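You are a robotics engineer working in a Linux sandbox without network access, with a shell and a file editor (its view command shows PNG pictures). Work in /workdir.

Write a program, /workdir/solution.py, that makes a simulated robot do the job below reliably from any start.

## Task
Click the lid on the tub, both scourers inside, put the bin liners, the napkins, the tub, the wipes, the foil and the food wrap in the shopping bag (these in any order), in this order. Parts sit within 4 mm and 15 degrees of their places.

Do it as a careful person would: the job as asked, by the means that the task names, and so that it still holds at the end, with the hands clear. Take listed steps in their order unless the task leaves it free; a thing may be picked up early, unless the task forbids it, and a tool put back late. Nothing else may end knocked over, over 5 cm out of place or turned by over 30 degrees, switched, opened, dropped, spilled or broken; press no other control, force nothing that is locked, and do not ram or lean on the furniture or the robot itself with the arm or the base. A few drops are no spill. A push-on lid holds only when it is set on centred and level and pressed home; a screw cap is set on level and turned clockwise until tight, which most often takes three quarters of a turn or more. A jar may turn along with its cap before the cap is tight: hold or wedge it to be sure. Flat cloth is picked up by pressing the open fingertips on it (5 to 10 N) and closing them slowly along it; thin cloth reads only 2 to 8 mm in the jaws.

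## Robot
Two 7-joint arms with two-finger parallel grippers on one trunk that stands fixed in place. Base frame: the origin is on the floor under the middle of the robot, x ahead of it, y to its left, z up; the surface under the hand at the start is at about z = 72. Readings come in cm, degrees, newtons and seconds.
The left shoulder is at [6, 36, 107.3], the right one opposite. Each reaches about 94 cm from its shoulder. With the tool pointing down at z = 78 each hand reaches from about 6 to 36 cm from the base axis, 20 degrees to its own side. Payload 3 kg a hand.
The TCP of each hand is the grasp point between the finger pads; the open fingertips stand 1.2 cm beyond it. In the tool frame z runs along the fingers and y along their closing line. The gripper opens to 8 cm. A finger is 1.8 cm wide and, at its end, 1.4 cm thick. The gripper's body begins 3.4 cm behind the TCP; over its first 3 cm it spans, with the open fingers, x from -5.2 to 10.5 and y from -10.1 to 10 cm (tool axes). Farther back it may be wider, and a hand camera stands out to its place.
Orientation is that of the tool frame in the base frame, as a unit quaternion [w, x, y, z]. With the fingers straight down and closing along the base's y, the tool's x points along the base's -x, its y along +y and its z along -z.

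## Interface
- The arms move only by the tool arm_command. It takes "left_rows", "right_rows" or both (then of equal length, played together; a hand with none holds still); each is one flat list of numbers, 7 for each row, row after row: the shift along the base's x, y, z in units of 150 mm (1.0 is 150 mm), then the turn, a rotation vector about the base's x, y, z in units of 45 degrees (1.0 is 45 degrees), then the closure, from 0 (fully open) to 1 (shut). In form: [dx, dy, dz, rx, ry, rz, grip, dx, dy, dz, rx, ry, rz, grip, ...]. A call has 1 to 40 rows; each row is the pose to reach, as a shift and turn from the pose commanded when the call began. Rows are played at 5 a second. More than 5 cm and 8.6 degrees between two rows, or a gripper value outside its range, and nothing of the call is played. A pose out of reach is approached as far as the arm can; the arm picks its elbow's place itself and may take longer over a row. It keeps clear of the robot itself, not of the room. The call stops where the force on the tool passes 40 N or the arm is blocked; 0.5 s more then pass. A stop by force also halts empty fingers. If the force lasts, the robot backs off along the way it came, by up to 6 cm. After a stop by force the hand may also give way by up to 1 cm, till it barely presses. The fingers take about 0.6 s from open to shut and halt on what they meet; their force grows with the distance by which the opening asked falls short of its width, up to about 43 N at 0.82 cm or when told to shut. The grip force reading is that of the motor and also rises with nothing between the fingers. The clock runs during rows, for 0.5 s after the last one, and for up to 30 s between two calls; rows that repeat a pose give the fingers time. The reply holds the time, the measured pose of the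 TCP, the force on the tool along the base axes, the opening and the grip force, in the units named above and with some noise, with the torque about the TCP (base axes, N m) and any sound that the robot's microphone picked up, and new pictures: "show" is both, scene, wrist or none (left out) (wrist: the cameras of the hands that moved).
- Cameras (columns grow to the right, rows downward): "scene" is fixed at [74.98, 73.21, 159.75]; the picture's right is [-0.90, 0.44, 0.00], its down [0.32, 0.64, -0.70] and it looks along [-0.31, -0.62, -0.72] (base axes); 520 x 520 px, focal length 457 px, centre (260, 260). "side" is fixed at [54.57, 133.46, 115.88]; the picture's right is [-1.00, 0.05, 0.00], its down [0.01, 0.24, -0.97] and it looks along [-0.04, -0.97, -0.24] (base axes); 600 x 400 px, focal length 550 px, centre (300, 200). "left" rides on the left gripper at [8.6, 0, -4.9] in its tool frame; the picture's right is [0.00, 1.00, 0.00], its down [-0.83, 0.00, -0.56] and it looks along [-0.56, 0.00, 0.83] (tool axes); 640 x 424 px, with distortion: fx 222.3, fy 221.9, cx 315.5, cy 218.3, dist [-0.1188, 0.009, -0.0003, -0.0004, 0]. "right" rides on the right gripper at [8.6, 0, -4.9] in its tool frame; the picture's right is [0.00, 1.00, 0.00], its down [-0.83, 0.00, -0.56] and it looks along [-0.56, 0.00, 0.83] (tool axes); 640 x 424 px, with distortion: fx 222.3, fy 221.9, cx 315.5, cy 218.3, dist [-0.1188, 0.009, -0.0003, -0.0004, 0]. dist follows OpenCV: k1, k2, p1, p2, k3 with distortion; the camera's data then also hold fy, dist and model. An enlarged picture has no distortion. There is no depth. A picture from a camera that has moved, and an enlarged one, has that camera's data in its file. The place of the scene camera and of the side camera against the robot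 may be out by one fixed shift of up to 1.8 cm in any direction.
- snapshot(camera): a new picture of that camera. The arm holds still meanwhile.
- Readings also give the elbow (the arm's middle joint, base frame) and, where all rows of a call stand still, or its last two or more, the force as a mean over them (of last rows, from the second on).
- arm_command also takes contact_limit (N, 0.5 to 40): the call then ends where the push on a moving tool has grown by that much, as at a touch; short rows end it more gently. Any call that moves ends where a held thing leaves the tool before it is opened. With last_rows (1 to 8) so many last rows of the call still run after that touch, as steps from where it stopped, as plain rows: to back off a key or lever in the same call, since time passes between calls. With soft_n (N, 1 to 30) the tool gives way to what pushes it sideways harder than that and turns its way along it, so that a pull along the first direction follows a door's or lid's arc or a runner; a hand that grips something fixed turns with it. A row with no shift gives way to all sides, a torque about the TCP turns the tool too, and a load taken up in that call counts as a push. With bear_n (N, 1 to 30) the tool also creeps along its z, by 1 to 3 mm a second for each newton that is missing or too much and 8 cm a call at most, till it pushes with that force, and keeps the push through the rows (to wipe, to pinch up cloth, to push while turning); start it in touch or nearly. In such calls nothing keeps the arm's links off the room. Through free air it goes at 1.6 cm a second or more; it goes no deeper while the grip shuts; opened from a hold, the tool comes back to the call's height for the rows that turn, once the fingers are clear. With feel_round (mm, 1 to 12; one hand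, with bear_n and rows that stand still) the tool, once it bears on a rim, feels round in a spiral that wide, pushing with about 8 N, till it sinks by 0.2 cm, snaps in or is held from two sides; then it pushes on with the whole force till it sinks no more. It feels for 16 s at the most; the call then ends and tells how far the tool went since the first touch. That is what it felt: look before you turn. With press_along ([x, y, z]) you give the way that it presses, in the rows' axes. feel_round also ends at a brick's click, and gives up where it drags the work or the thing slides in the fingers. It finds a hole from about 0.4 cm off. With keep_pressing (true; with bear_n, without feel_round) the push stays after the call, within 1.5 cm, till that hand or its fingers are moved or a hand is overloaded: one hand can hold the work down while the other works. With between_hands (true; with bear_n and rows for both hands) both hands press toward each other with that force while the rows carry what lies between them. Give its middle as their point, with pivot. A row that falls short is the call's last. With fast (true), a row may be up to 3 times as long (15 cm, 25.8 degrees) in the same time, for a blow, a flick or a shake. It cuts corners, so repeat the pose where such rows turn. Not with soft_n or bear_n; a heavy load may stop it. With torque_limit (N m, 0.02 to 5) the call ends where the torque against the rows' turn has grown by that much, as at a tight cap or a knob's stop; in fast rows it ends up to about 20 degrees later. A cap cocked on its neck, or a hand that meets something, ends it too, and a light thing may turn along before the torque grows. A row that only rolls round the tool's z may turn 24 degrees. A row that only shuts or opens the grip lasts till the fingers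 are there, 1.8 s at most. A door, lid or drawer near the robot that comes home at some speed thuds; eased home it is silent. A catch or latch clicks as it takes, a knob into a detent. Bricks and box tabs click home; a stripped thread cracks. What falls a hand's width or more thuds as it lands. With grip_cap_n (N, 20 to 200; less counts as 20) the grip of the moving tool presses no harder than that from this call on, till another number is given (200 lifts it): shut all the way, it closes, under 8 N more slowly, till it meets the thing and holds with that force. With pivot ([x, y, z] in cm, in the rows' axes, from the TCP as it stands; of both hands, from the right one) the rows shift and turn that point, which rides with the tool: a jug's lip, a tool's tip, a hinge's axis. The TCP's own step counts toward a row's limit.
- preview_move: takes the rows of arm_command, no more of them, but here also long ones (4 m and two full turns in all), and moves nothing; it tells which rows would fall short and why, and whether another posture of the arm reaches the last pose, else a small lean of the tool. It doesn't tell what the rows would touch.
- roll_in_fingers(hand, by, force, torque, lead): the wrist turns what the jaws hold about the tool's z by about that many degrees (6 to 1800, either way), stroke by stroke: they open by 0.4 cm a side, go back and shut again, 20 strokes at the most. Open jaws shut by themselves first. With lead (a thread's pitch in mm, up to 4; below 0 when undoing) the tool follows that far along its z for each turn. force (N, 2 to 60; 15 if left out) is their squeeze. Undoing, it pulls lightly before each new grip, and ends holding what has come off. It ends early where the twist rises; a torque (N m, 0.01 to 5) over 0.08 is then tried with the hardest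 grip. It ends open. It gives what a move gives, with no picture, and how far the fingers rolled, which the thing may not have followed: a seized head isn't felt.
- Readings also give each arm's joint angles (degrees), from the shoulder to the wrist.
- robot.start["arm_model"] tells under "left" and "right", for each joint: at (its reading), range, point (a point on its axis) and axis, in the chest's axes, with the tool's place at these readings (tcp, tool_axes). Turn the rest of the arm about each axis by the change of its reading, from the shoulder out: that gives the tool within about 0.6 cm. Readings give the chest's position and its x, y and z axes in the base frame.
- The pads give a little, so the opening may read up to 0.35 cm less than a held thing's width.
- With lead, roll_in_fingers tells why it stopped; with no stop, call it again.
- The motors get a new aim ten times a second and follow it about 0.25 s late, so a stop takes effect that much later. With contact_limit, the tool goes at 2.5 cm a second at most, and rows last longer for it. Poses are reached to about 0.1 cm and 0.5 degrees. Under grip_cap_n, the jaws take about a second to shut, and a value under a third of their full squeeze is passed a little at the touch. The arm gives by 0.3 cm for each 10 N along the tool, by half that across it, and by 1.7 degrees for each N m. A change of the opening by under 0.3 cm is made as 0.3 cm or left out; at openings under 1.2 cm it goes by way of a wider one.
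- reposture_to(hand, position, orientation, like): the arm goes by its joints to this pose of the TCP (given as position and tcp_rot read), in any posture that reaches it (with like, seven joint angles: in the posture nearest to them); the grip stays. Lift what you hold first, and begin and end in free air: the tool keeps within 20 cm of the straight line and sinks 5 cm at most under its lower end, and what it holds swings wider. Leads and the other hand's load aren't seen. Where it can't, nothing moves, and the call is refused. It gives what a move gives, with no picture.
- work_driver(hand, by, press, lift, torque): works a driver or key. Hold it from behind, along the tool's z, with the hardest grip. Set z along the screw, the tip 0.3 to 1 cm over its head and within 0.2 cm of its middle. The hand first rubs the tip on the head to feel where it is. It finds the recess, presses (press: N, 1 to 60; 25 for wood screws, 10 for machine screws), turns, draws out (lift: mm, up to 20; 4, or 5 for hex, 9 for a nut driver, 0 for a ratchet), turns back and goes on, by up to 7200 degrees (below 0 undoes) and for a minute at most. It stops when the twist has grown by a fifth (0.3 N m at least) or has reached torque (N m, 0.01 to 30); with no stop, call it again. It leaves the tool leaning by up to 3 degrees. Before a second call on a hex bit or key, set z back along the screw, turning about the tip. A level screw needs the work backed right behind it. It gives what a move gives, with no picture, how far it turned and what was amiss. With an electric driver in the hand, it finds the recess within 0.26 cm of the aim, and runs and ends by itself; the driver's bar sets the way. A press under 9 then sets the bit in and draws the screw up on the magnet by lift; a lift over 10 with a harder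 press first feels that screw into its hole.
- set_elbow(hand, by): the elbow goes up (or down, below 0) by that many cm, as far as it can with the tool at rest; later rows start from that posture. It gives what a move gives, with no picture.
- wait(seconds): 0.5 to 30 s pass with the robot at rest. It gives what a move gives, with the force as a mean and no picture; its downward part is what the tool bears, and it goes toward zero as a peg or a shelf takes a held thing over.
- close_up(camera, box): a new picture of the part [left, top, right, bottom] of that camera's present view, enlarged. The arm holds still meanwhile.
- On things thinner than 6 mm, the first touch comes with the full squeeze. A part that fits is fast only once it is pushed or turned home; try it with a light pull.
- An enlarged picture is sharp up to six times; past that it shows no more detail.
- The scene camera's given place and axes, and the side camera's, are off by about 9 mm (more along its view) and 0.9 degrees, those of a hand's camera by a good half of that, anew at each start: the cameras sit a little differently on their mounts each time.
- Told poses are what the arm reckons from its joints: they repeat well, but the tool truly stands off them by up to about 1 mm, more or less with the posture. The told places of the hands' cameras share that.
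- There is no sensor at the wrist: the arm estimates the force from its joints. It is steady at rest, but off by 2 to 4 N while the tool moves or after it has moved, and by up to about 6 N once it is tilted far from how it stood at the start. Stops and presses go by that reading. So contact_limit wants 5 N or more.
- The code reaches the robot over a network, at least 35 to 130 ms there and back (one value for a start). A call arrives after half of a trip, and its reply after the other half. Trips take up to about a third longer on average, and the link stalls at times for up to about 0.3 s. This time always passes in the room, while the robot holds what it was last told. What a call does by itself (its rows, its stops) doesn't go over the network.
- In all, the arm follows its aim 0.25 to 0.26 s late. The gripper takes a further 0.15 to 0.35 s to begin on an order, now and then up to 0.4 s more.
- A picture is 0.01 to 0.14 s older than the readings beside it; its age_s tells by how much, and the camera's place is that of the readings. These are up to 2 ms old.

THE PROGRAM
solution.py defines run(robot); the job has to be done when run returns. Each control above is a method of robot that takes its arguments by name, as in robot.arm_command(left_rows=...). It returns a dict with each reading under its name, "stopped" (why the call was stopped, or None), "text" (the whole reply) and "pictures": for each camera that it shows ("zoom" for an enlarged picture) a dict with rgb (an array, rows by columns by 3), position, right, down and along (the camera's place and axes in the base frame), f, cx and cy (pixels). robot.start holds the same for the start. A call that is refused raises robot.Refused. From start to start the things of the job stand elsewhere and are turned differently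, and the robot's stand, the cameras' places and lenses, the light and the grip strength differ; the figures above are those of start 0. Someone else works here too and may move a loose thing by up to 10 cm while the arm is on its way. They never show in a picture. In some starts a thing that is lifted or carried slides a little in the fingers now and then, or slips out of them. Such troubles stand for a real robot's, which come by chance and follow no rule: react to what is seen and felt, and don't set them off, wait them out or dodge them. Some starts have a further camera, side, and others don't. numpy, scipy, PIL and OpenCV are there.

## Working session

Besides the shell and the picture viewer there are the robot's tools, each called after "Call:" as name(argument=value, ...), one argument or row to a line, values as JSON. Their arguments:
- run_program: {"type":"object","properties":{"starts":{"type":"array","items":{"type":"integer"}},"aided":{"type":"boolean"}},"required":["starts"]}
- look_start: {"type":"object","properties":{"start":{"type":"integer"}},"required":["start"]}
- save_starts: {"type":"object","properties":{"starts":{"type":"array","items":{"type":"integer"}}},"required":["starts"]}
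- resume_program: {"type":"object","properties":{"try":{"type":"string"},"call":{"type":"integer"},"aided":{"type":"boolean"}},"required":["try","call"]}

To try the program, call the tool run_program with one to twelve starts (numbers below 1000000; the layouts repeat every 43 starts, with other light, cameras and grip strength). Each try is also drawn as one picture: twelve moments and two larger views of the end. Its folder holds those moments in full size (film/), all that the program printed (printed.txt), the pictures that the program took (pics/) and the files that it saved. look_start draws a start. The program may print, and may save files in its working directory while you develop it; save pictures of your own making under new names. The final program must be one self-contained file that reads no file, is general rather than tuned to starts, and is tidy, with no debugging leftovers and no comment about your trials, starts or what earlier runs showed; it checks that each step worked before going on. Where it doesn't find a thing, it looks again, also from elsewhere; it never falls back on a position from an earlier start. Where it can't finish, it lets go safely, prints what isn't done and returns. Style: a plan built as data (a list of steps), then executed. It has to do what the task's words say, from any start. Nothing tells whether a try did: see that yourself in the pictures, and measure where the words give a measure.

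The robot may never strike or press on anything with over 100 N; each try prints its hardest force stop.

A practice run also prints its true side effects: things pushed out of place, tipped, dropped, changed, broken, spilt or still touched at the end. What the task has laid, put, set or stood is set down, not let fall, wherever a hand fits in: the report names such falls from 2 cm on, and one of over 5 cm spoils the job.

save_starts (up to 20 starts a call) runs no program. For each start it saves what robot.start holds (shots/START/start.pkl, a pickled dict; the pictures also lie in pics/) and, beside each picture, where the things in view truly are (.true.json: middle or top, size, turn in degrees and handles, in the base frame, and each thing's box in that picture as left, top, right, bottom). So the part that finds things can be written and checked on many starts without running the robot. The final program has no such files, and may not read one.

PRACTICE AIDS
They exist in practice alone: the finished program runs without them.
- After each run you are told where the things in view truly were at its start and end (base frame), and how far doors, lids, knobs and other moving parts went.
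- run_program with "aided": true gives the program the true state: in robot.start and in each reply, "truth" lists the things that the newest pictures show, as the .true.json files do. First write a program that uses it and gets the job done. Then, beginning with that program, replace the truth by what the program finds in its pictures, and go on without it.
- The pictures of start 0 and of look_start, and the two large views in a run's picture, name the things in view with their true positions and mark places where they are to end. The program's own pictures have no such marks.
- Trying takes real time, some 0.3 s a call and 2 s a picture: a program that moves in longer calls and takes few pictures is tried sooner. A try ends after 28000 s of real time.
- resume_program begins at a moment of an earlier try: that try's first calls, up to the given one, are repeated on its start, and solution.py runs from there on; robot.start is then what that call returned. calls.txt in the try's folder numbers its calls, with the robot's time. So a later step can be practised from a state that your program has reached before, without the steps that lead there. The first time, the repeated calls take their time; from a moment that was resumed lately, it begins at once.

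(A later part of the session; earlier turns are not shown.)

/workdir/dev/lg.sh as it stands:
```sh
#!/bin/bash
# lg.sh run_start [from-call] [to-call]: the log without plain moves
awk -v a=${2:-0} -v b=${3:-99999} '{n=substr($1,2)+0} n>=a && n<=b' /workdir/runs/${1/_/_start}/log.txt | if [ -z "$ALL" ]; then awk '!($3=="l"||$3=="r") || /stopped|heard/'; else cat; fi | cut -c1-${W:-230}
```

```bash
cd /workdir; cat src/a_geometry.py src/b_world.py src/d_arms.py
```

```text
"""Close the scourer tub and pack the shopping bag.

Lengths are in cm, angles in degrees, forces in N, all in the robot's base frame.
"""
import heapq
import re
from collections import Counter
from dataclasses import dataclass, field, replace
from functools import lru_cache
from itertools import chain, count, islice, product
from operator import itemgetter

import cv2
import numpy as np
from scipy import ndimage
from scipy.spatial.transform import Rotation

# --------------------------------------------------------------------------- shapes

TABLE_Z = 72.0
UP = np.array([0.0, 0.0, 1.0])
UNCHECKED = 1.0         # the doubt about a place that no picture has borne out yet
LOST = np.inf


def vec(*values):
    return np.array(values, float)


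def unit(v):
    return v / np.linalg.norm(v)


def about(axis, degrees):
    """Rotation matrix about axis 0, 1 or 2."""
    c, s = np.cos(np.radians(degrees)), np.sin(np.radians(degrees))
    i, j = (axis + 1) % 3, (axis + 2) % 3
    m = np.eye(3)
    m[i, i], m[i, j], m[j, i], m[j, j] = c, -s, s, c
    return m


def heading(yaw):
    return about(2, yaw)[:, 0]


def bearing(v):
    return np.degrees(np.arctan2(v[1], v[0]))


def nearest_turn(angle, to, period=360.0):
    return (angle - to + period / 2) % period - period / 2 + to


@lru_cache(maxsize=None)
def shell(xs, ys, zs, spacing):
    """Points on the surface of the box that spans the three ranges."""
    axes = [np.linspace(a, b, int(np.ceil(abs(b - a) / spacing)) + 1) for a, b in (xs, ys, zs)]
    points = np.array(list(product(*axes)))
    return points[((points == [xs[0], ys[0], zs[0]]) | (points == [xs[1], ys[1], zs[1]])).any(1)]


@dataclass(frozen=True, eq=False)
class Solid:
    """An upright box, or a roll lying along its length; yaw is the heading of the length."""
    centre: np.ndarray
    yaw: float
    size: np.ndarray
    roll: bool = False
    doubt: float = UNCHECKED
    proof: float = 1.0      # the merit of the best match that has shown it to be there

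    @property
    def bottom(self):
        return self.centre[2] - self.size[2] / 2

    @property
    def top(self):
        return self.centre[2] + self.size[2] / 2

    def shifted(self, by):
        return replace(self, centre=self.centre + by)

    def outer(self, points):
        return np.asarray(points, float) @ about(2, self.yaw).T + self.centre

    def inner(self, points):
        return (np.asarray(points, float) - self.centre) @ about(2, self.yaw)

    def surface(self, spacing=2.5):
        half = self.size / 2
        points = shell(*zip(-half, half), spacing).copy()
        if self.roll:
            points[:, 1:] *= half[1] / np.maximum(np.hypot(*points[:, 1:].T), half[1])[:, None]
        return self.outer(points)

    def distance(self, points):
        """Signed distance from each point to the surface."""
        q = np.abs(self.inner(points))
        if self.roll:
            q = np.stack([q[..., 0], np.hypot(q[..., 1], q[..., 2])], -1) - self.size[:2] / 2
        else:
            q = q - self.size / 2
        return np.linalg.norm(np.maximum(q, 0), axis=-1) + np.minimum(q.max(-1), 0)

    def hides(self, eye, points, margin=0.0):
        """Whether the box round the solid lies between the eye and each point."""
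        start = self.inner(eye)
        faces = np.multiply.outer((-1, 1), self.size / 2 + margin) - start
        crossings = faces[:, None] / (self.inner(points) - start + 1e-9)
        return crossings.min(0).max(1).clip(0) < crossings.max(0).min(1).clip(max=1)

    def rise(self, aside):
        """How far the upper side is over the middle, that far from the centre line."""
        return np.sqrt(np.maximum(self.size[2] ** 2 / 4 - self.roll * aside ** 2, 0))

    def height_at(self, points):
        """Height of the upper side under each point; 0 beside the solid."""
        q = np.abs(self.inner(points))
        return np.where((q[:, :2] < self.size[:2] / 2).all(1), self.centre[2] + self.rise(q[:, 1]), 0.0)


def gap(points, solids):
    """Least distance from the points to any of the solids, counted up to 5 cm."""
    low, high = points.min(0) - 5.0, points.max(0) + 5.0
    near = [s for s in solids
            if np.linalg.norm(s.centre - s.centre.clip(low, high)) < np.linalg.norm(s.size) / 2]
    return min([5.0] + [solid.distance(points).min() for solid in near])


# --------------------------------------------------------------------------- the hand

FINGERS_DOWN = np.diag([-1.0, 1.0, -1.0])
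MAX_OPENING = 8.0
FINGERTIP = 1.2
CAMERA_AT = vec(8.6, 0.0, -4.9)
HAND_BODY = np.vstack([
    shell((-2.0, 2.0), (-10.1, 10.1), (-6.0, -3.4), 2.1),
    shell((-2.8, 2.8), (-10.1, 10.1), (-11.0, -6.5), 2.9),
    shell((-5.2, -3.0), (-1.8, 1.8), (-9.0, -5.0), 2.2),
    shell((7.3, 10.5), (-1.3, 1.3), (-8.0, -4.3), 2.0),
    shell((-2.8, 2.8), (-9.0, 9.0), (-15.0, -12.0), 3.0),
    shell((-4.0, 4.0), (-4.0, 4.0), (-24.0, -15.0), 4.0)])
FINGER = np.array([(x, y, z)
                   for z, ys in ((1.2, (0, 0.7, 1.45)), (0.4, (0, 1.45)), (-0.45, (0, 1.45)),
                                 (-1.3, (1.0, 2.0)), (-2.1, (1.2, 2.55)), (-3.4, (1.2, 2.55)))
                   for y in ys for x in (-0.9, 0.9)])
SHOULDERS = {'left': vec(6.0, 36.0, 107.3), 'right': vec(6.0, -36.0, 107.3)}
WRIST_MIDDLE = {'left': -45.0, 'right': 45.0}


@dataclass(frozen=True, eq=False)
class Pose:
    """A pose of the TCP. Pitch leans the hand about its closing line and raises the camera."""
    at: np.ndarray
    yaw: float
    pitch: float = 0.0
    roll: float = 0.0

    @property
    def axes(self):
        return about(2, self.yaw) @ about(0, self.roll) @ about(1, self.pitch) @ FINGERS_DOWN

    def shifted(self, by):
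        return replace(self, at=self.at + by)

    def raised(self, by):
        """The pose lifted square to its closing line."""
        return self.shifted(by * (about(2, self.yaw) @ about(0, self.roll))[:, 2])

    def level_with(self, z):
        return replace(self, at=vec(self.at[0], self.at[1], z))

    def towards(self, other, t):
        return Pose(*(a + t * (b - a) for a, b in zip(vars(self).values(), vars(other).values())))

    def away_from(self, other):
        """Distance and turn between two poses."""
        turn = vec(self.yaw - other.yaw, self.pitch - other.pitch, self.roll - other.roll)
        return np.linalg.norm(self.at - other.at), np.linalg.norm(turn)

    def is_near(self, other, distance, turn):
        return all(np.less(self.away_from(other), (distance, turn)))

    def fingers(self, opening):
        finger = FINGER + [0, opening / 2, 0]
        return np.vstack([finger, finger * [1, -1, 1]]) @ self.axes.T + self.at

    def wrist(self, hand):
        """Centre of the wrist, and the way from the shoulder to it across the tool."""
        along = self.axes[:, 2]
        flange = self.at - 21.0 * along
        out = flange - SHOULDERS[hand]
        out = unit(out - along * (out @ along))
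        return flange - 8.8 * out, out

    def body(self, hand):
        centre, out = self.wrist(hand)
        along = self.axes[:, 2]
        housing = centre + np.array(list(product((-5, 0, 5), (-5, 0, 5), (4.5,)))) @ [
            out, np.cross(along, out), along]
        return np.vstack([HAND_BODY @ self.axes.T + self.at, housing])

    def twist(self, hand):
        """How far the last joint is turned from the middle of its range."""
        out, axes = self.wrist(hand)[1], self.axes
        return nearest_turn(np.degrees(np.arctan2(-out @ axes[:, 1], -out @ axes[:, 0])) - WRIST_MIDDLE[hand], 0)

    def wound(self, hand):
        """The same pose, with its yaw counted the way the last joint can turn."""
        yaw = bearing(self.at - SHOULDERS[hand]) + WRIST_MIDDLE[hand] + self.twist(hand)
        return replace(self, yaw=nearest_turn(self.yaw, yaw))

    def strain(self, hand):
        """0 for an easy pose, over 1 for one that the arm cannot take."""
        stretch = np.linalg.norm(self.wrist(hand)[0] - SHOULDERS[hand])
        return max(0.0, (stretch - 62.0) / 9.3, (26.0 - stretch) / 6.5, (abs(self.twist(hand)) - 120.0) / 34.0)


# --------------------------------------------------------------------------- the things

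@dataclass(frozen=True)
class Kind:
    size: tuple
    depth: float            # how far under its top the TCP takes it
    roll: bool = False
    squeeze: float = None   # how far the jaws press into a thing that gives
    tilt: float = 0.0       # how far off level it is carried
    fins: float = 0.0       # the length of its flat ends, which neither bear nor give a hold
    period: int = 180       # the turn after which it looks the same

    def at(self, x, y, yaw, bottom=TABLE_Z):
        return Solid(vec(x, y, bottom + self.size[2] / 2), yaw, vec(*self.size), self.roll)


KINDS = {
    'tub': Kind((10.8, 5.8, 2.1), 0.5),
    'lid': Kind((10.8, 5.8, 2.9), 0.7, squeeze=0.25),
    'closed tub': Kind((10.8, 5.8, 4.4), 0.8, squeeze=0.25, tilt=15.0),
    'first scourer': Kind((4.2, 4.2, 3.4), 0.8),
    'second scourer': Kind((4.2, 4.2, 3.4), 0.8),
    'bin liners': Kind((8.5, 5.2, 5.2), 2.0, roll=True),
    'napkins': Kind((11.0, 5.6, 4.2), 1.4, squeeze=1.2),
    'wipes': Kind((12.7, 5.9, 3.3), 1.3, squeeze=1.2, fins=2.0),
    'foil': Kind((21.5, 4.2, 4.2), 0.9, period=360),
    'food wrap': Kind((21.0, 4.2, 4.2), 1.5, roll=True, period=360),
}
SCOURERS = ('first scourer', 'second scourer')
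POCKET_OFFSET = 2.38        # of each pocket from the middle of the tub
POCKET_FLOOR = 0.4
TABLE = Kind((55.0, 120.0, 0.0), 0.0)
BAG = Kind((22.0, 32.0, 18.0), 0.0)
BAG_FLOOR = 0.3
HANDLE_SIZE = vec(13.6, 14.4, 6.0)
TRAVEL_Z = 98.0
# A slot is x, y and heading in the bag's frame, and the height of its layer. The hand is nearly
# as wide as the bag, so the things lie crosswise in three layers about the middle. The tub
# comes last, since a push on it or on what it lies on can spring its lid.
SLOTS = {
    'food wrap': (0.5, -6.9, 39, 0.0),
    'bin liners': (-2.8, 8.0, 44, 0.0),
    'foil': (0.0, 0.8, 42, 0.0),
    'wipes': (0.8, -4.7, 170, 4.2),
    'napkins': (4.1, 2.6, 0, 4.2),
    'closed tub': (1.2, -1.0, 45, 8.4),
}


class Setback(Exception):
    """Something went wrong that another try may put right; a suspect is a thing to find anew."""

    def __init__(self, message, suspect=None):
        super().__init__(message)
        self.suspect = suspect


@dataclass
class World:
    """What the robot believes about the table."""
    table: Solid = None
    bag: Solid = None
    loose: dict = field(default_factory=dict)       # things on the table
    packed: dict = field(default_factory=dict)      # things in the bag, in the bag's frame
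    seated: dict = field(default_factory=dict)      # scourers in the tub: -1 or 1, the end
    covered: bool = False                           # whether the lid lies on the tub
    drooping: list = None                           # handles over the opening, if known: 1 near, -1 far

    def knows(self, name):
        return name in self.loose and self.loose[name].doubt < LOST

    def lose(self, name, near):
        """The thing is to be looked for; till it is found, its last place is kept clear of."""
        self.loose[name] = replace(KINDS[name].at(*near.centre[:2], near.yaw), doubt=LOST)

    def cover(self):
        tub = self.loose.pop('tub')
        self.loose.pop('lid', None)
        self.loose['closed tub'] = KINDS['closed tub'].at(*tub.centre[:2], tub.yaw)
        self.covered = True

    def uncover(self):
        whole = self.loose.pop('closed tub')
        self.lose('tub', whole)
        self.lose('lid', whole)
        self.covered = False

    def unbagged(self):
        """The names of the things that should be lying about or be in a hand."""
        merged = ('tub', 'lid') if self.covered else ('closed tub',)
        return [name for name in KINDS if name not in (*merged, *self.seated, *self.packed)]

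    def pocket(self, end):
        """Where a scourer sits in that end of the tub."""
        tub = self.loose['tub']
        return KINDS[SCOURERS[0]].at(*tub.outer([end * POCKET_OFFSET, 0, 0])[:2], tub.yaw, tub.bottom + POCKET_FLOOR)

    def is_lost(self, name):
        return name in self.loose and not self.knows(name)

    def from_bag(self, solid):
        return replace(solid, centre=self.bag.outer(solid.centre), yaw=solid.yaw + self.bag.yaw)

    def pack(self, name, solid):
        self.packed[name] = replace(solid, centre=self.bag.inner(solid.centre),
                                    yaw=solid.yaw - self.bag.yaw)

    def contents(self):
        return [self.from_bag(solid) for solid in self.packed.values()]

    def handles(self):
        """The room that the handles take when both hang outwards."""
        reach = (BAG.size[0] + HANDLE_SIZE[0]) / 2
        return [self.from_bag(Solid(vec(side * reach, 0, 7.5), 0.0, HANDLE_SIZE)) for side in (-1, 1)]

    def furniture(self):
        """The sill along the table's far edge and the window behind it, with a margin."""
        edge = self.table.size[0] / 2
        return [Solid(self.table.outer([edge + start + 20, 0, 0]), self.table.yaw, vec(40, 400, 2 * height))
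                for start, height in ((0.4, 4.6), (5.4, 150.0))]

    def others(self, *names):
        solids = [solid for name, solid in self.loose.items() if name not in names]
        if 'tub' in self.loose and 'tub' not in names:
            solids += [self.pocket(end) for end in self.seated.values()]
        return solids

    def obstacles(self, *names):
        bag = self.contents() if 'bag' in names else [replace(self.bag, size=self.bag.size + 0.6)]
        return self.others(*names) + bag + self.furniture()

    def is_on_wall(self, solid):
        """Whether the solid lies across a wall of the bag, which it then holds down."""
        outline = solid.surface()
        return gap(outline, [self.bag]) < -1.0 and self.room_in_bag(outline) < -1.5

    def on_table(self, solid, margin):
        corners = self.table.inner(solid.surface(50.0))[:, :2]
        return (np.abs(corners) < self.table.size[:2] / 2 - margin).all()

    def room_in_bag(self, points):
        """Least distance from the points under the rim to the bag's walls."""
        inside = self.bag.inner(points[points[:, 2] < self.bag.top + 0.5])
        return (self.bag.size[:2] / 2 - 0.1 - np.abs(inside[:, :2])).min(initial=5.0)

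    def rested_in_bag(self, solid, unevenness):
        """The solid lowered onto what is in the bag, and how far its middle is from tipping."""
        under = solid.outer(solid.size * shell((-0.5, 0.5), (-0.5, 0.5), (0.0, 0.0), 0.06))
        heights = np.full(len(under), TABLE_Z + BAG_FLOOR)
        for name, other in zip(self.packed, self.contents()):
            on_fin = np.abs(other.inner(under)[:, 0]) > other.size[0] / 2 - KINDS[name].fins
            heights = np.maximum(heights, other.height_at(under) - 0.6 * other.size[2] * on_fin)
        support = cv2.convexHull(under[heights > heights.max() - unevenness, :2].astype(np.float32))
        margin = cv2.pointPolygonTest(support, tuple(solid.centre[:2]), True)
        return solid.shifted(UP * (heights.max() - solid.bottom)), margin


# --------------------------------------------------------------------------- moving

GRIP_FORCE = 20
TOUCH_FORCE = 8
HOLDING_FORCE = 1.2
FIRM_FORCE = 2.2
PARKED = {'left': Pose(vec(32, 48, 134), 0.0), 'right': Pose(vec(32, -48, 134), 0.0)}
READY = {'left': Pose(vec(50, 25, 118), 0.0), 'right': Pose(vec(50, -25, 118), 0.0)}
EASY_JOINTS = [0, 0, 0, 110, 0, 75, 0]


class Arms:
    """Turns poses into rows and keeps the latest readings."""

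    def __init__(self, robot):
        self.robot = robot
        self.closure = dict.fromkeys(SHOULDERS, 0.0)
        self.working = None     # the hand in use
        self.way = None         # the way that it has come down
        self.pose = {}
        self.sounds = []
        self.read(robot.start)

    def read(self, reply):
        self.reply = reply
        for line in reply['text'].splitlines():
            if line.startswith('heard'):
                self.sounds += re.findall('snap|pop', line)
        for hand in SHOULDERS:
            w, x, y, z = reply[hand + '_tcp_rot']
            turn = Rotation.from_quat([x, y, z, w]) * Rotation.from_matrix(FINGERS_DOWN.T)
            yaw, roll, pitch = turn.as_euler('ZXY', degrees=True)
            self.pose[hand] = Pose(vec(*reply[hand + '_position']), yaw, pitch, roll).wound(hand)

    def width(self, hand):
        return self.reply[hand + '_grip_width']

    def holds(self, hand):
        return self.reply[hand + '_finger_force'] > HOLDING_FORCE and self.width(hand) > 3.0

    def is_wound(self, hand):
        return abs(self.reply[hand + '_joint angles'][2]) > 60

    def rows(self, hand, poses):
        start = self.pose[hand]
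        rows, last = [], np.zeros(3)
        for pose in poses:
            turn = Rotation.from_matrix(pose.axes @ start.axes.T).as_rotvec(degrees=True)
            if np.linalg.norm(turn - last) > 180:
                turn -= 360 * unit(turn)
            rows += [*(pose.at - start.at) / 15, *turn / 45, self.closure[hand]]
            last = turn
        return {hand + '_rows': [float(value) for value in rows]}

    def can_follow(self, hand, poses):
        """Whether that arm can go through the poses, if need be with the other parked or itself unwound."""
        path, last = [], self.pose[hand]
        for pose in poses:
            path += between(last, pose, np.inf, 70.0)
            last = pose
        try:
            verdict = self.robot.preview_move(**self.rows(hand, path))['text']
        except self.robot.Refused:
            return False
        if 'other arm' in verdict and hand != self.working:
            self.use(hand)
            return self.can_follow(hand, poses)
        if 'another posture' in verdict and self.is_wound(hand) and not self.holds(hand):
            self.unwind(hand)
            return self.can_follow(hand, poses)
        return 'fall short' not in verdict

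    def play(self, hand, poses, **options):
        """Play one row for each pose; returns why the arm stopped early, or None."""
        while poses:
            reach = [abs(pose.yaw - self.pose[hand].yaw) < 150 for pose in poses[:40]] + [False]
            batch = max(1, reach.index(False))
            self.read(self.robot.arm_command(**self.rows(hand, poses[:batch]), **options))
            stopped = self.reply['stopped']
            if stopped and 'left the tool' in stopped and self.holds(hand):
                batch = 1 + np.argmin([sum(pose.away_from(self.pose[hand])) for pose in poses[:batch]])
                poses.insert(batch, poses[batch - 1])
            elif stopped:
                return stopped
            poses = poses[batch:]
        return None

    def move(self, hand, *poses, step=4.5, **options):
        """Go through the poses, easing into each; returns why the arm stopped early, or None."""
        path, last = [], self.pose[hand]
        for pose in poses:
            distance, turn = last.away_from(pose)
            needed = max(distance / step, turn / 7.0)
            if distance < 0.03 and turn < 0.2:
                continue
            for rows in count(1):
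                pace = np.minimum(1.0, 0.5 * np.minimum(np.arange(rows) + 1, rows - np.arange(rows)))
                if pace.sum() >= needed:
                    break
            path += [last.towards(pose, t) for t in pace.cumsum() / pace.sum()]
            last = pose
        return self.play(hand, path, **options)

    def go(self, hand, *poses, step=4.5):
        """Move through free air."""
        stopped = self.move(hand, *poses, step=step)
        if stopped:
            raise Setback(f'the {hand} hand stopped: {stopped}')

    def feel(self, hand, pose, step=0.35, force=TOUCH_FORCE):
        """Move slowly till the pose or a touch; returns how far short of the pose the hand is."""
        self.move(hand, pose, step=step, contact_limit=force)
        return self.pose[hand].away_from(pose)[0]

    def open(self, hand, opening):
        closure = float(np.clip(1 - opening / MAX_OPENING, 0, 1))
        if abs(closure - self.closure[hand]) > 0.02:
            self.closure[hand] = closure
            self.play(hand, [self.pose[hand]] * 2, grip_cap_n=GRIP_FORCE)

    def shut(self, hand):
        self.closure[hand] = 1.0
        self.play(hand, [self.pose[hand]] * 4, grip_cap_n=GRIP_FORCE)
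        return self.width(hand)

    def clasp(self, hand, kind):
        """Close on a thing, only so far on one that gives; returns whether it is held."""
        if kind.squeeze is None:
            return abs(self.shut(hand) - kind.size[1] + 0.2) < 0.8
        self.open(hand, min(self.width(hand), kind.size[1] + 0.5))
        for further in (0.0, 0.4, 0.8):
            self.open(hand, kind.size[1] - kind.squeeze - further)
            if self.reply[hand + '_finger_force'] > FIRM_FORCE:
                break
        return self.holds(hand)

    def leave(self):
        """Bring the working hand back up to the travel height, the way it came down."""
        hand = self.working
        if hand and self.pose[hand].at[2] < TRAVEL_Z - 1:
            pose = self.pose[hand]
            ahead = self.way.poses[-2::-1] if self.way else [pose.level_with(TRAVEL_Z)]
            self.go(hand, *[p for p in ahead if p.at[2] > pose.at[2] + 0.2], step=3.5)
        self.way = None

    def use(self, hand):
        """Make way for that hand by parking the other."""
        if hand != self.working:
            self.leave()
            other = 'left' if hand == 'right' else 'right'
            self.go(other, PARKED[other])
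            self.working = hand

    def travel(self, hand, pose):
        self.use(hand)
        self.leave()
        self.go(hand, pose)

    def unwind(self, hand):
        """Take the twist out of the upper arm, high in free air."""
        self.travel(hand, READY[hand])
        self.read(self.robot.reposture_to(hand=hand, position=self.reply[hand + '_position'],
                                          orientation=self.reply[hand + '_tcp_rot'], like=EASY_JOINTS))
        if self.is_wound(hand):
            raise Setback(f'the {hand} arm does not unwind')
```

Call:
run_program(
  starts=[132,141,142,143,144,147],
  aided=true,
)

```text
start 132: the program ran to its end; ended at 476 s after 378 calls; force stops 0; side effects: none; picture: runs/070_start132/film.png
truly, at the start (base frame, cm): tub middle [54.2, 21.0, 73.0], turned -43.0 degrees; steel scourer middle [55.7, 37.4, 73.7], turned 162.0 degrees; steel scourer middle [78.1, 24.3, 73.7], turned 59.0 degrees; tub lid middle [39.7, 34.4, 73.4], turned -147.0 degrees; bin liners middle [71.6, 6.5, 74.6], turned -115.0 degrees; shopping bag middle [47.4, -9.0, 79.2]; napkins middle [64.8, -20.5, 74.1], turned -85.0 degrees; wipes middle [69.2, -47.8, 73.6], turned 65.0 degrees; foil middle [37.1, -40.0, 74.1], turned -81.0 degrees; food wrap middle [46.1, -36.2, 74.1], turned -180.0 degrees
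truly, at the end (base frame, cm): tub middle [48.8, -9.7, 81.0], turned 40.0 degrees; steel scourer middle [46.9, -11.5, 81.9], turned -151.0 degrees; steel scourer middle [50.7, -8.4, 82.2], turned 136.0 degrees; tub lid middle [48.9, -9.9, 82.8], turned -140.0 degrees; bin liners middle [43.1, -0.1, 74.6], turned 132.0 degrees; shopping bag middle [46.8, -8.9, 79.3]; napkins middle [50.3, -5.6, 78.3]; wipes middle [47.2, -13.5, 77.8]; foil middle [46.0, -8.2, 74.1], turned 42.0 degrees; food wrap middle [46.9, -16.7, 74.2], turned -51.0 degrees
Done.
end 475.5

start 141: the program ran to its end; ended at 496 s after 405 calls; force stops 0; side effects: none; picture: runs/070_start141/film.png
truly, at the start (base frame, cm): tub middle [69.3, 23.3, 73.0], turned -108.0 degrees; steel scourer middle [50.6, 34.2, 73.7], turned 61.0 degrees; steel scourer middle [52.4, 19.6, 73.7], turned 50.0 degrees; tub lid middle [64.0, 38.0, 73.4], turned -130.0 degrees; bin liners middle [80.4, 18.5, 74.6], turned 107.0 degrees; shopping bag middle [62.4, -4.0, 79.2]; napkins middle [85.0, -24.5, 74.1], turned 144.0 degrees; wipes middle [84.2, -50.7, 73.6], turned 31.0 degrees; foil middle [52.6, -41.1, 74.1], turned -95.0 degrees; food wrap middle [60.5, -41.2, 74.1], turned -174.0 degrees
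truly, at the end (base frame, cm): tub middle [63.4, -4.6, 81.0], turned -140.0 degrees; steel scourer middle [61.5, -6.4, 81.9], turned 97.0 degrees; steel scourer middle [65.2, -3.2, 82.2], turned 150.0 degrees; tub lid middle [63.4, -4.8, 82.8], turned -140.0 degrees; bin liners middle [58.7, 4.2, 74.6], turned -47.0 degrees; shopping bag middle [61.6, -3.5, 79.3]; napkins middle [65.9, -0.1, 78.3]; wipes middle [62.0, -8.4, 77.8]; foil middle [61.8, -2.7, 74.1], turned -138.0 degrees; food wrap middle [62.1, -10.9, 74.2], turned 129.0 degrees
Setback: the foil slipped out
Done.
end 496.3

start 142: the program ran to its end; ended at 476 s after 370 calls; force stops 0; side effects: none; picture: runs/070_start142/film.png
truly, at the start (base frame, cm): tub middle [55.5, 19.7, 73.0], turned -29.0 degrees; steel scourer middle [41.7, 16.4, 73.7], turned 20.0 degrees; steel scourer middle [56.0, 39.9, 73.7], turned -85.0 degrees; tub lid middle [45.2, 33.5, 73.4], turned -9.0 degrees; bin liners middle [75.2, 20.1, 74.6], turned -157.0 degrees; shopping bag middle [52.4, -4.0, 79.2]; napkins middle [67.8, -33.1, 74.1], turned -118.0 degrees; wipes middle [65.3, -49.1, 73.6], turned 130.0 degrees; foil middle [42.1, -40.0, 74.1], turned -93.0 degrees; food wrap middle [52.5, -39.9, 74.1], turned -167.0 degrees
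truly, at the end (base frame, cm): tub middle [53.6, -5.0, 81.0], turned 40.0 degrees; steel scourer middle [55.6, -3.7, 82.2], turned 152.0 degrees; steel scourer middle [51.7, -6.8, 81.9], turned 48.0 degrees; tub lid middle [53.7, -5.2, 82.8], turned 40.0 degrees; bin liners middle [49.1, 3.7, 74.6], turned -46.0 degrees; shopping bag middle [51.7, -4.0, 79.3]; napkins middle [55.7, -0.8, 78.3]; wipes middle [52.5, -8.6, 77.8]; foil middle [51.4, -2.8, 74.1], turned -139.0 degrees; food wrap middle [52.6, -11.3, 74.2], turned -50.0 degrees
Done.
end 475.5

start 143: the program ran to its end; ended at 570 s after 449 calls; force stops 0; side effects: none; picture: runs/070_start143/film.png
truly, at the start (base frame, cm): tub middle [69.6, 9.3, 73.0], turned 56.0 degrees; steel scourer middle [49.3, 32.4, 73.7], turned -153.0 degrees; steel scourer middle [40.4, 15.7, 73.7], turned 147.0 degrees; tub lid middle [68.8, 24.9, 73.4], turned -34.0 degrees; bin liners middle [47.9, 22.5, 74.6], turned -2.0 degrees; shopping bag middle [52.4, -4.0, 79.2]; napkins middle [72.3, -21.6, 74.1], turned -153.0 degrees; wipes middle [68.7, -40.5, 73.6], turned 156.0 degrees; foil middle [43.0, -40.5, 74.1], turned -81.0 degrees; food wrap middle [50.8, -37.7, 74.1], turned -180.0 degrees
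truly, at the end (base frame, cm): tub middle [53.3, -5.1, 81.0], turned -140.0 degrees; steel scourer middle [51.5, -6.9, 81.9], turned 7.0 degrees; steel scourer middle [55.2, -3.8, 82.2], turned -150.0 degrees; tub lid middle [53.3, -5.3, 82.8], turned 40.0 degrees; bin liners middle [48.1, 4.4, 74.6], turned -108.0 degrees; shopping bag middle [51.8, -3.9, 79.3]; napkins middle [55.5, -0.8, 78.3]; wipes middle [52.3, -8.9, 77.8]; foil middle [51.6, -3.1, 74.2], turned 42.0 degrees; food wrap middle [52.6, -11.2, 74.2], turned 130.0 degrees
Done.
end 570.1

start 144: the program ran to its end; ended at 458 s after 370 calls; force stops 0; side effects: none; picture: runs/070_start144/film.png
truly, at the start (base frame, cm): tub middle [68.2, 35.7, 73.0], turned -47.0 degrees; steel scourer middle [74.6, 23.5, 73.7], turned 7.0 degrees; steel scourer middle [51.2, 21.6, 73.7], turned 28.0 degrees; tub lid middle [55.0, 35.9, 73.4], turned 0.0 degrees; bin liners middle [61.9, 20.5, 74.6], turned -36.0 degrees; shopping bag middle [62.4, -4.0, 79.2]; napkins middle [85.1, -22.2, 74.1], turned 40.0 degrees; wipes middle [91.0, -37.6, 73.6], turned 77.0 degrees; foil middle [50.7, -36.5, 74.1], turned -97.0 degrees; food wrap middle [59.4, -32.5, 74.1], turned 178.0 degrees
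truly, at the end (base frame, cm): tub middle [63.3, -3.7, 81.1], turned 40.0 degrees; steel scourer middle [65.3, -2.4, 82.2], turned 108.0 degrees; steel scourer middle [61.5, -5.6, 81.9], turned 96.0 degrees; tub lid middle [63.4, -3.9, 82.8], turned 40.0 degrees; bin liners middle [58.3, 4.8, 74.6], turned -46.0 degrees; shopping bag middle [61.1, -3.1, 79.3]; napkins middle [65.1, 0.4, 78.3]; wipes middle [61.9, -7.6, 77.8]; foil middle [61.0, -2.2, 74.2], turned -138.0 degrees; food wrap middle [62.1, -10.5, 74.2], turned 128.0 degrees
Done.
end 457.9

start 147: the program ran to its end; ended at 435 s after 352 calls; force stops 0; side effects: none; picture: runs/070_start147/film.png
truly, at the start (base frame, cm): tub middle [60.7, 37.8, 73.0], turned 3.0 degrees; steel scourer middle [45.9, 40.1, 73.7], turned -108.0 degrees; steel scourer middle [46.6, 24.4, 73.7], turned 115.0 degrees; tub lid middle [68.0, 16.0, 73.4], turned -17.0 degrees; bin liners middle [48.0, 49.7, 74.6], turned -109.0 degrees; shopping bag middle [47.4, 1.0, 79.2]; napkins middle [67.0, -13.0, 74.1], turned 151.0 degrees; wipes middle [63.4, -40.2, 73.6], turned -93.0 degrees; foil middle [39.7, -31.8, 74.1], turned -84.0 degrees; food wrap middle [49.3, -26.9, 74.1], turned 7.0 degrees
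truly, at the end (base frame, cm): tub middle [48.8, -0.3, 81.0], turned 40.0 degrees; steel scourer middle [50.7, 1.1, 82.1], turned -102.0 degrees; steel scourer middle [47.0, -2.1, 81.9], turned 71.0 degrees; tub lid middle [48.8, -0.5, 82.8], turned 40.0 degrees; bin liners middle [43.8, 9.1, 74.6], turned -46.0 degrees; shopping bag middle [46.8, 1.0, 79.3]; napkins middle [50.4, 4.5, 78.3]; wipes middle [47.4, -3.5, 77.8]; foil middle [46.7, 2.2, 74.1], turned -137.0 degrees; food wrap middle [47.7, -5.9, 74.2], turned 129.0 degrees
Done.
end 435.2
```

View /workdir/runs/070_start143/film.png

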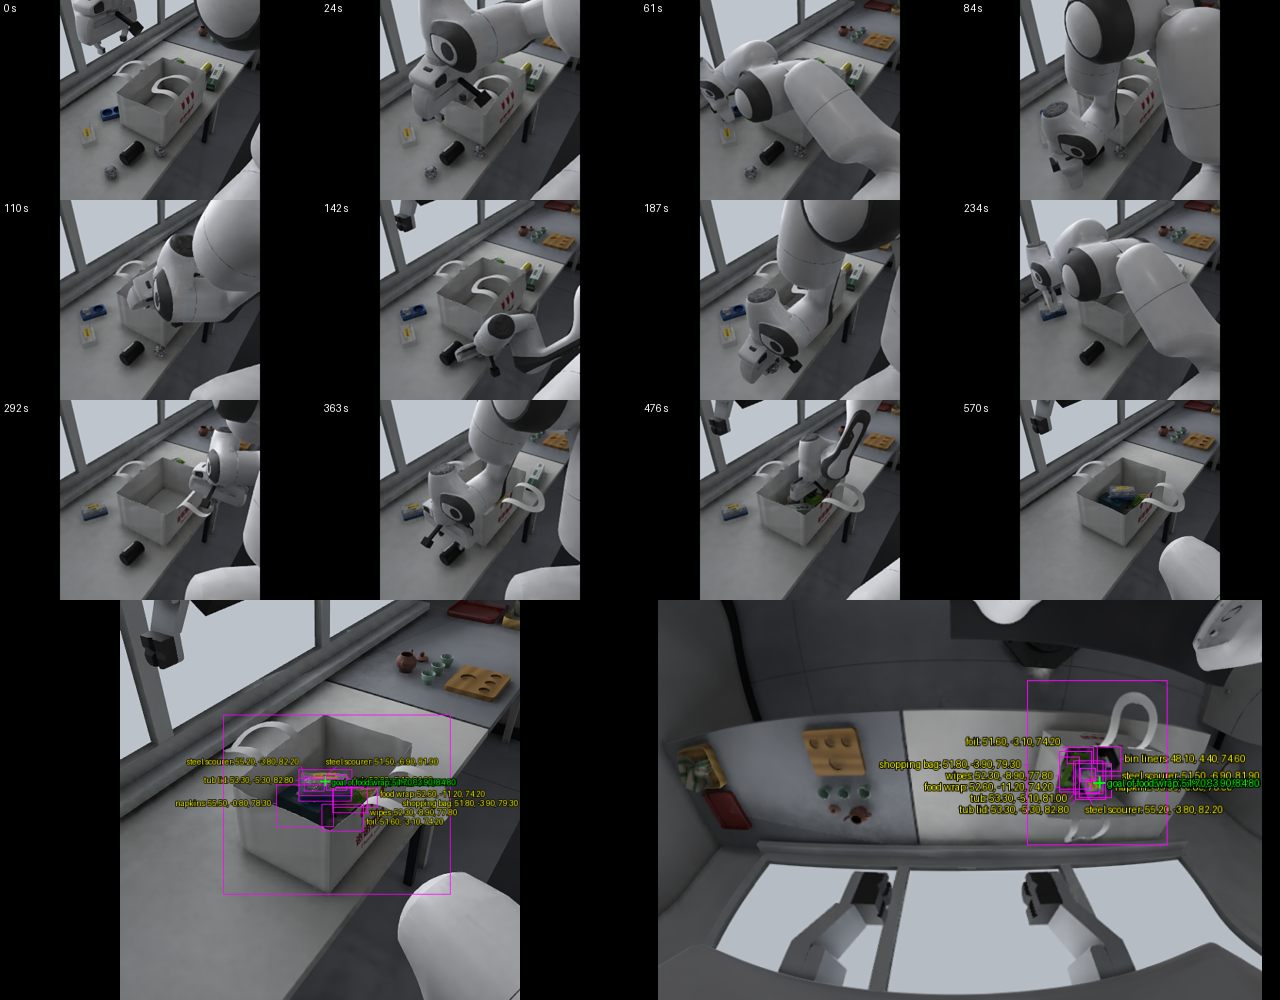

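```bash
cd /workdir; grep -n "=====\|PRINT" runs/070_start143/log.txt; grep -n "=====\|PRINT" runs/070_start132/log.txt | head -5; dev/lg.sh 070_143 2>/dev/null | grep -i "liners" | head -30
```

```text
1:#0 t=0 ===== survey []
16:#12 t=21.3 ===== find_things []
23:#18 t=27.4 ===== seat_scourer [1]
81:#80 t=102.9 ===== seat_scourer [2]
157:#160 t=204.2 ===== set_lid_on []
186:#191 t=239.5 ===== click_lid []
208:#214 t=270.6 ===== fold_handle_out []
224:#229 t=297.0 ===== put_in_bag ['food wrap']
259:#266 t=346.1 ===== put_in_bag ['bin liners']
293:#302 t=395.1 ===== put_in_bag ['foil']
328:#339 t=442.0 ===== put_in_bag ['wipes']
362:#375 t=481.3 ===== put_in_bag ['napkins']
395:#410 t=521.0 ===== put_in_bag ['closed tub']
431:#448 t=566.3 ===== withdraw []
433:#449 t=570.1 PRINT Done.
1:#0 t=0 ===== survey []
12:#8 t=14.6 ===== find_things []
19:#14 t=20.8 ===== seat_scourer [1]
46:#43 t=51.3 ===== seat_scourer [2]
69:#67 t=77.6 ===== set_lid_on []
#266 t=346.1 ===== put_in_bag ['bin liners']
#270 t=355.6 transfer 4.9s bin liners left c2.5 [47.8 22.5 75.2] y-95 p0 r0 o7.8 0.0 step[0. 0.]
#274 t=360.0 transfer 0.4s bin liners left c1.6 [47.8 22.4 75.2] y-95 p0 r0 o7.8 0.0 step[0. 0.]
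#278 t=362.9 transfer 0.3s bin liners left c1.5 [47.8 22.5 75.2] y-95 p0 r0 o7.8 0.0 step[0. 0.]
#282 t=366.7 LASTLOOK bin liners | merit 0.77 seen 1.00 doubt 0.15 shift 0.09
#287 t=375.7 placement 0.1s bin liners left c1.5 [48.9  3.6 75.5] y-136 p0 r-20 o5.9 0.0 step[ 0.4 -1.2]
#291 t=379.8 placement 0.1s bin liners left c1.4 [48.9  3.6 75.5] y-136 p0 r-20 o5.9 0.0 step[ 0.4 -1.2]
```

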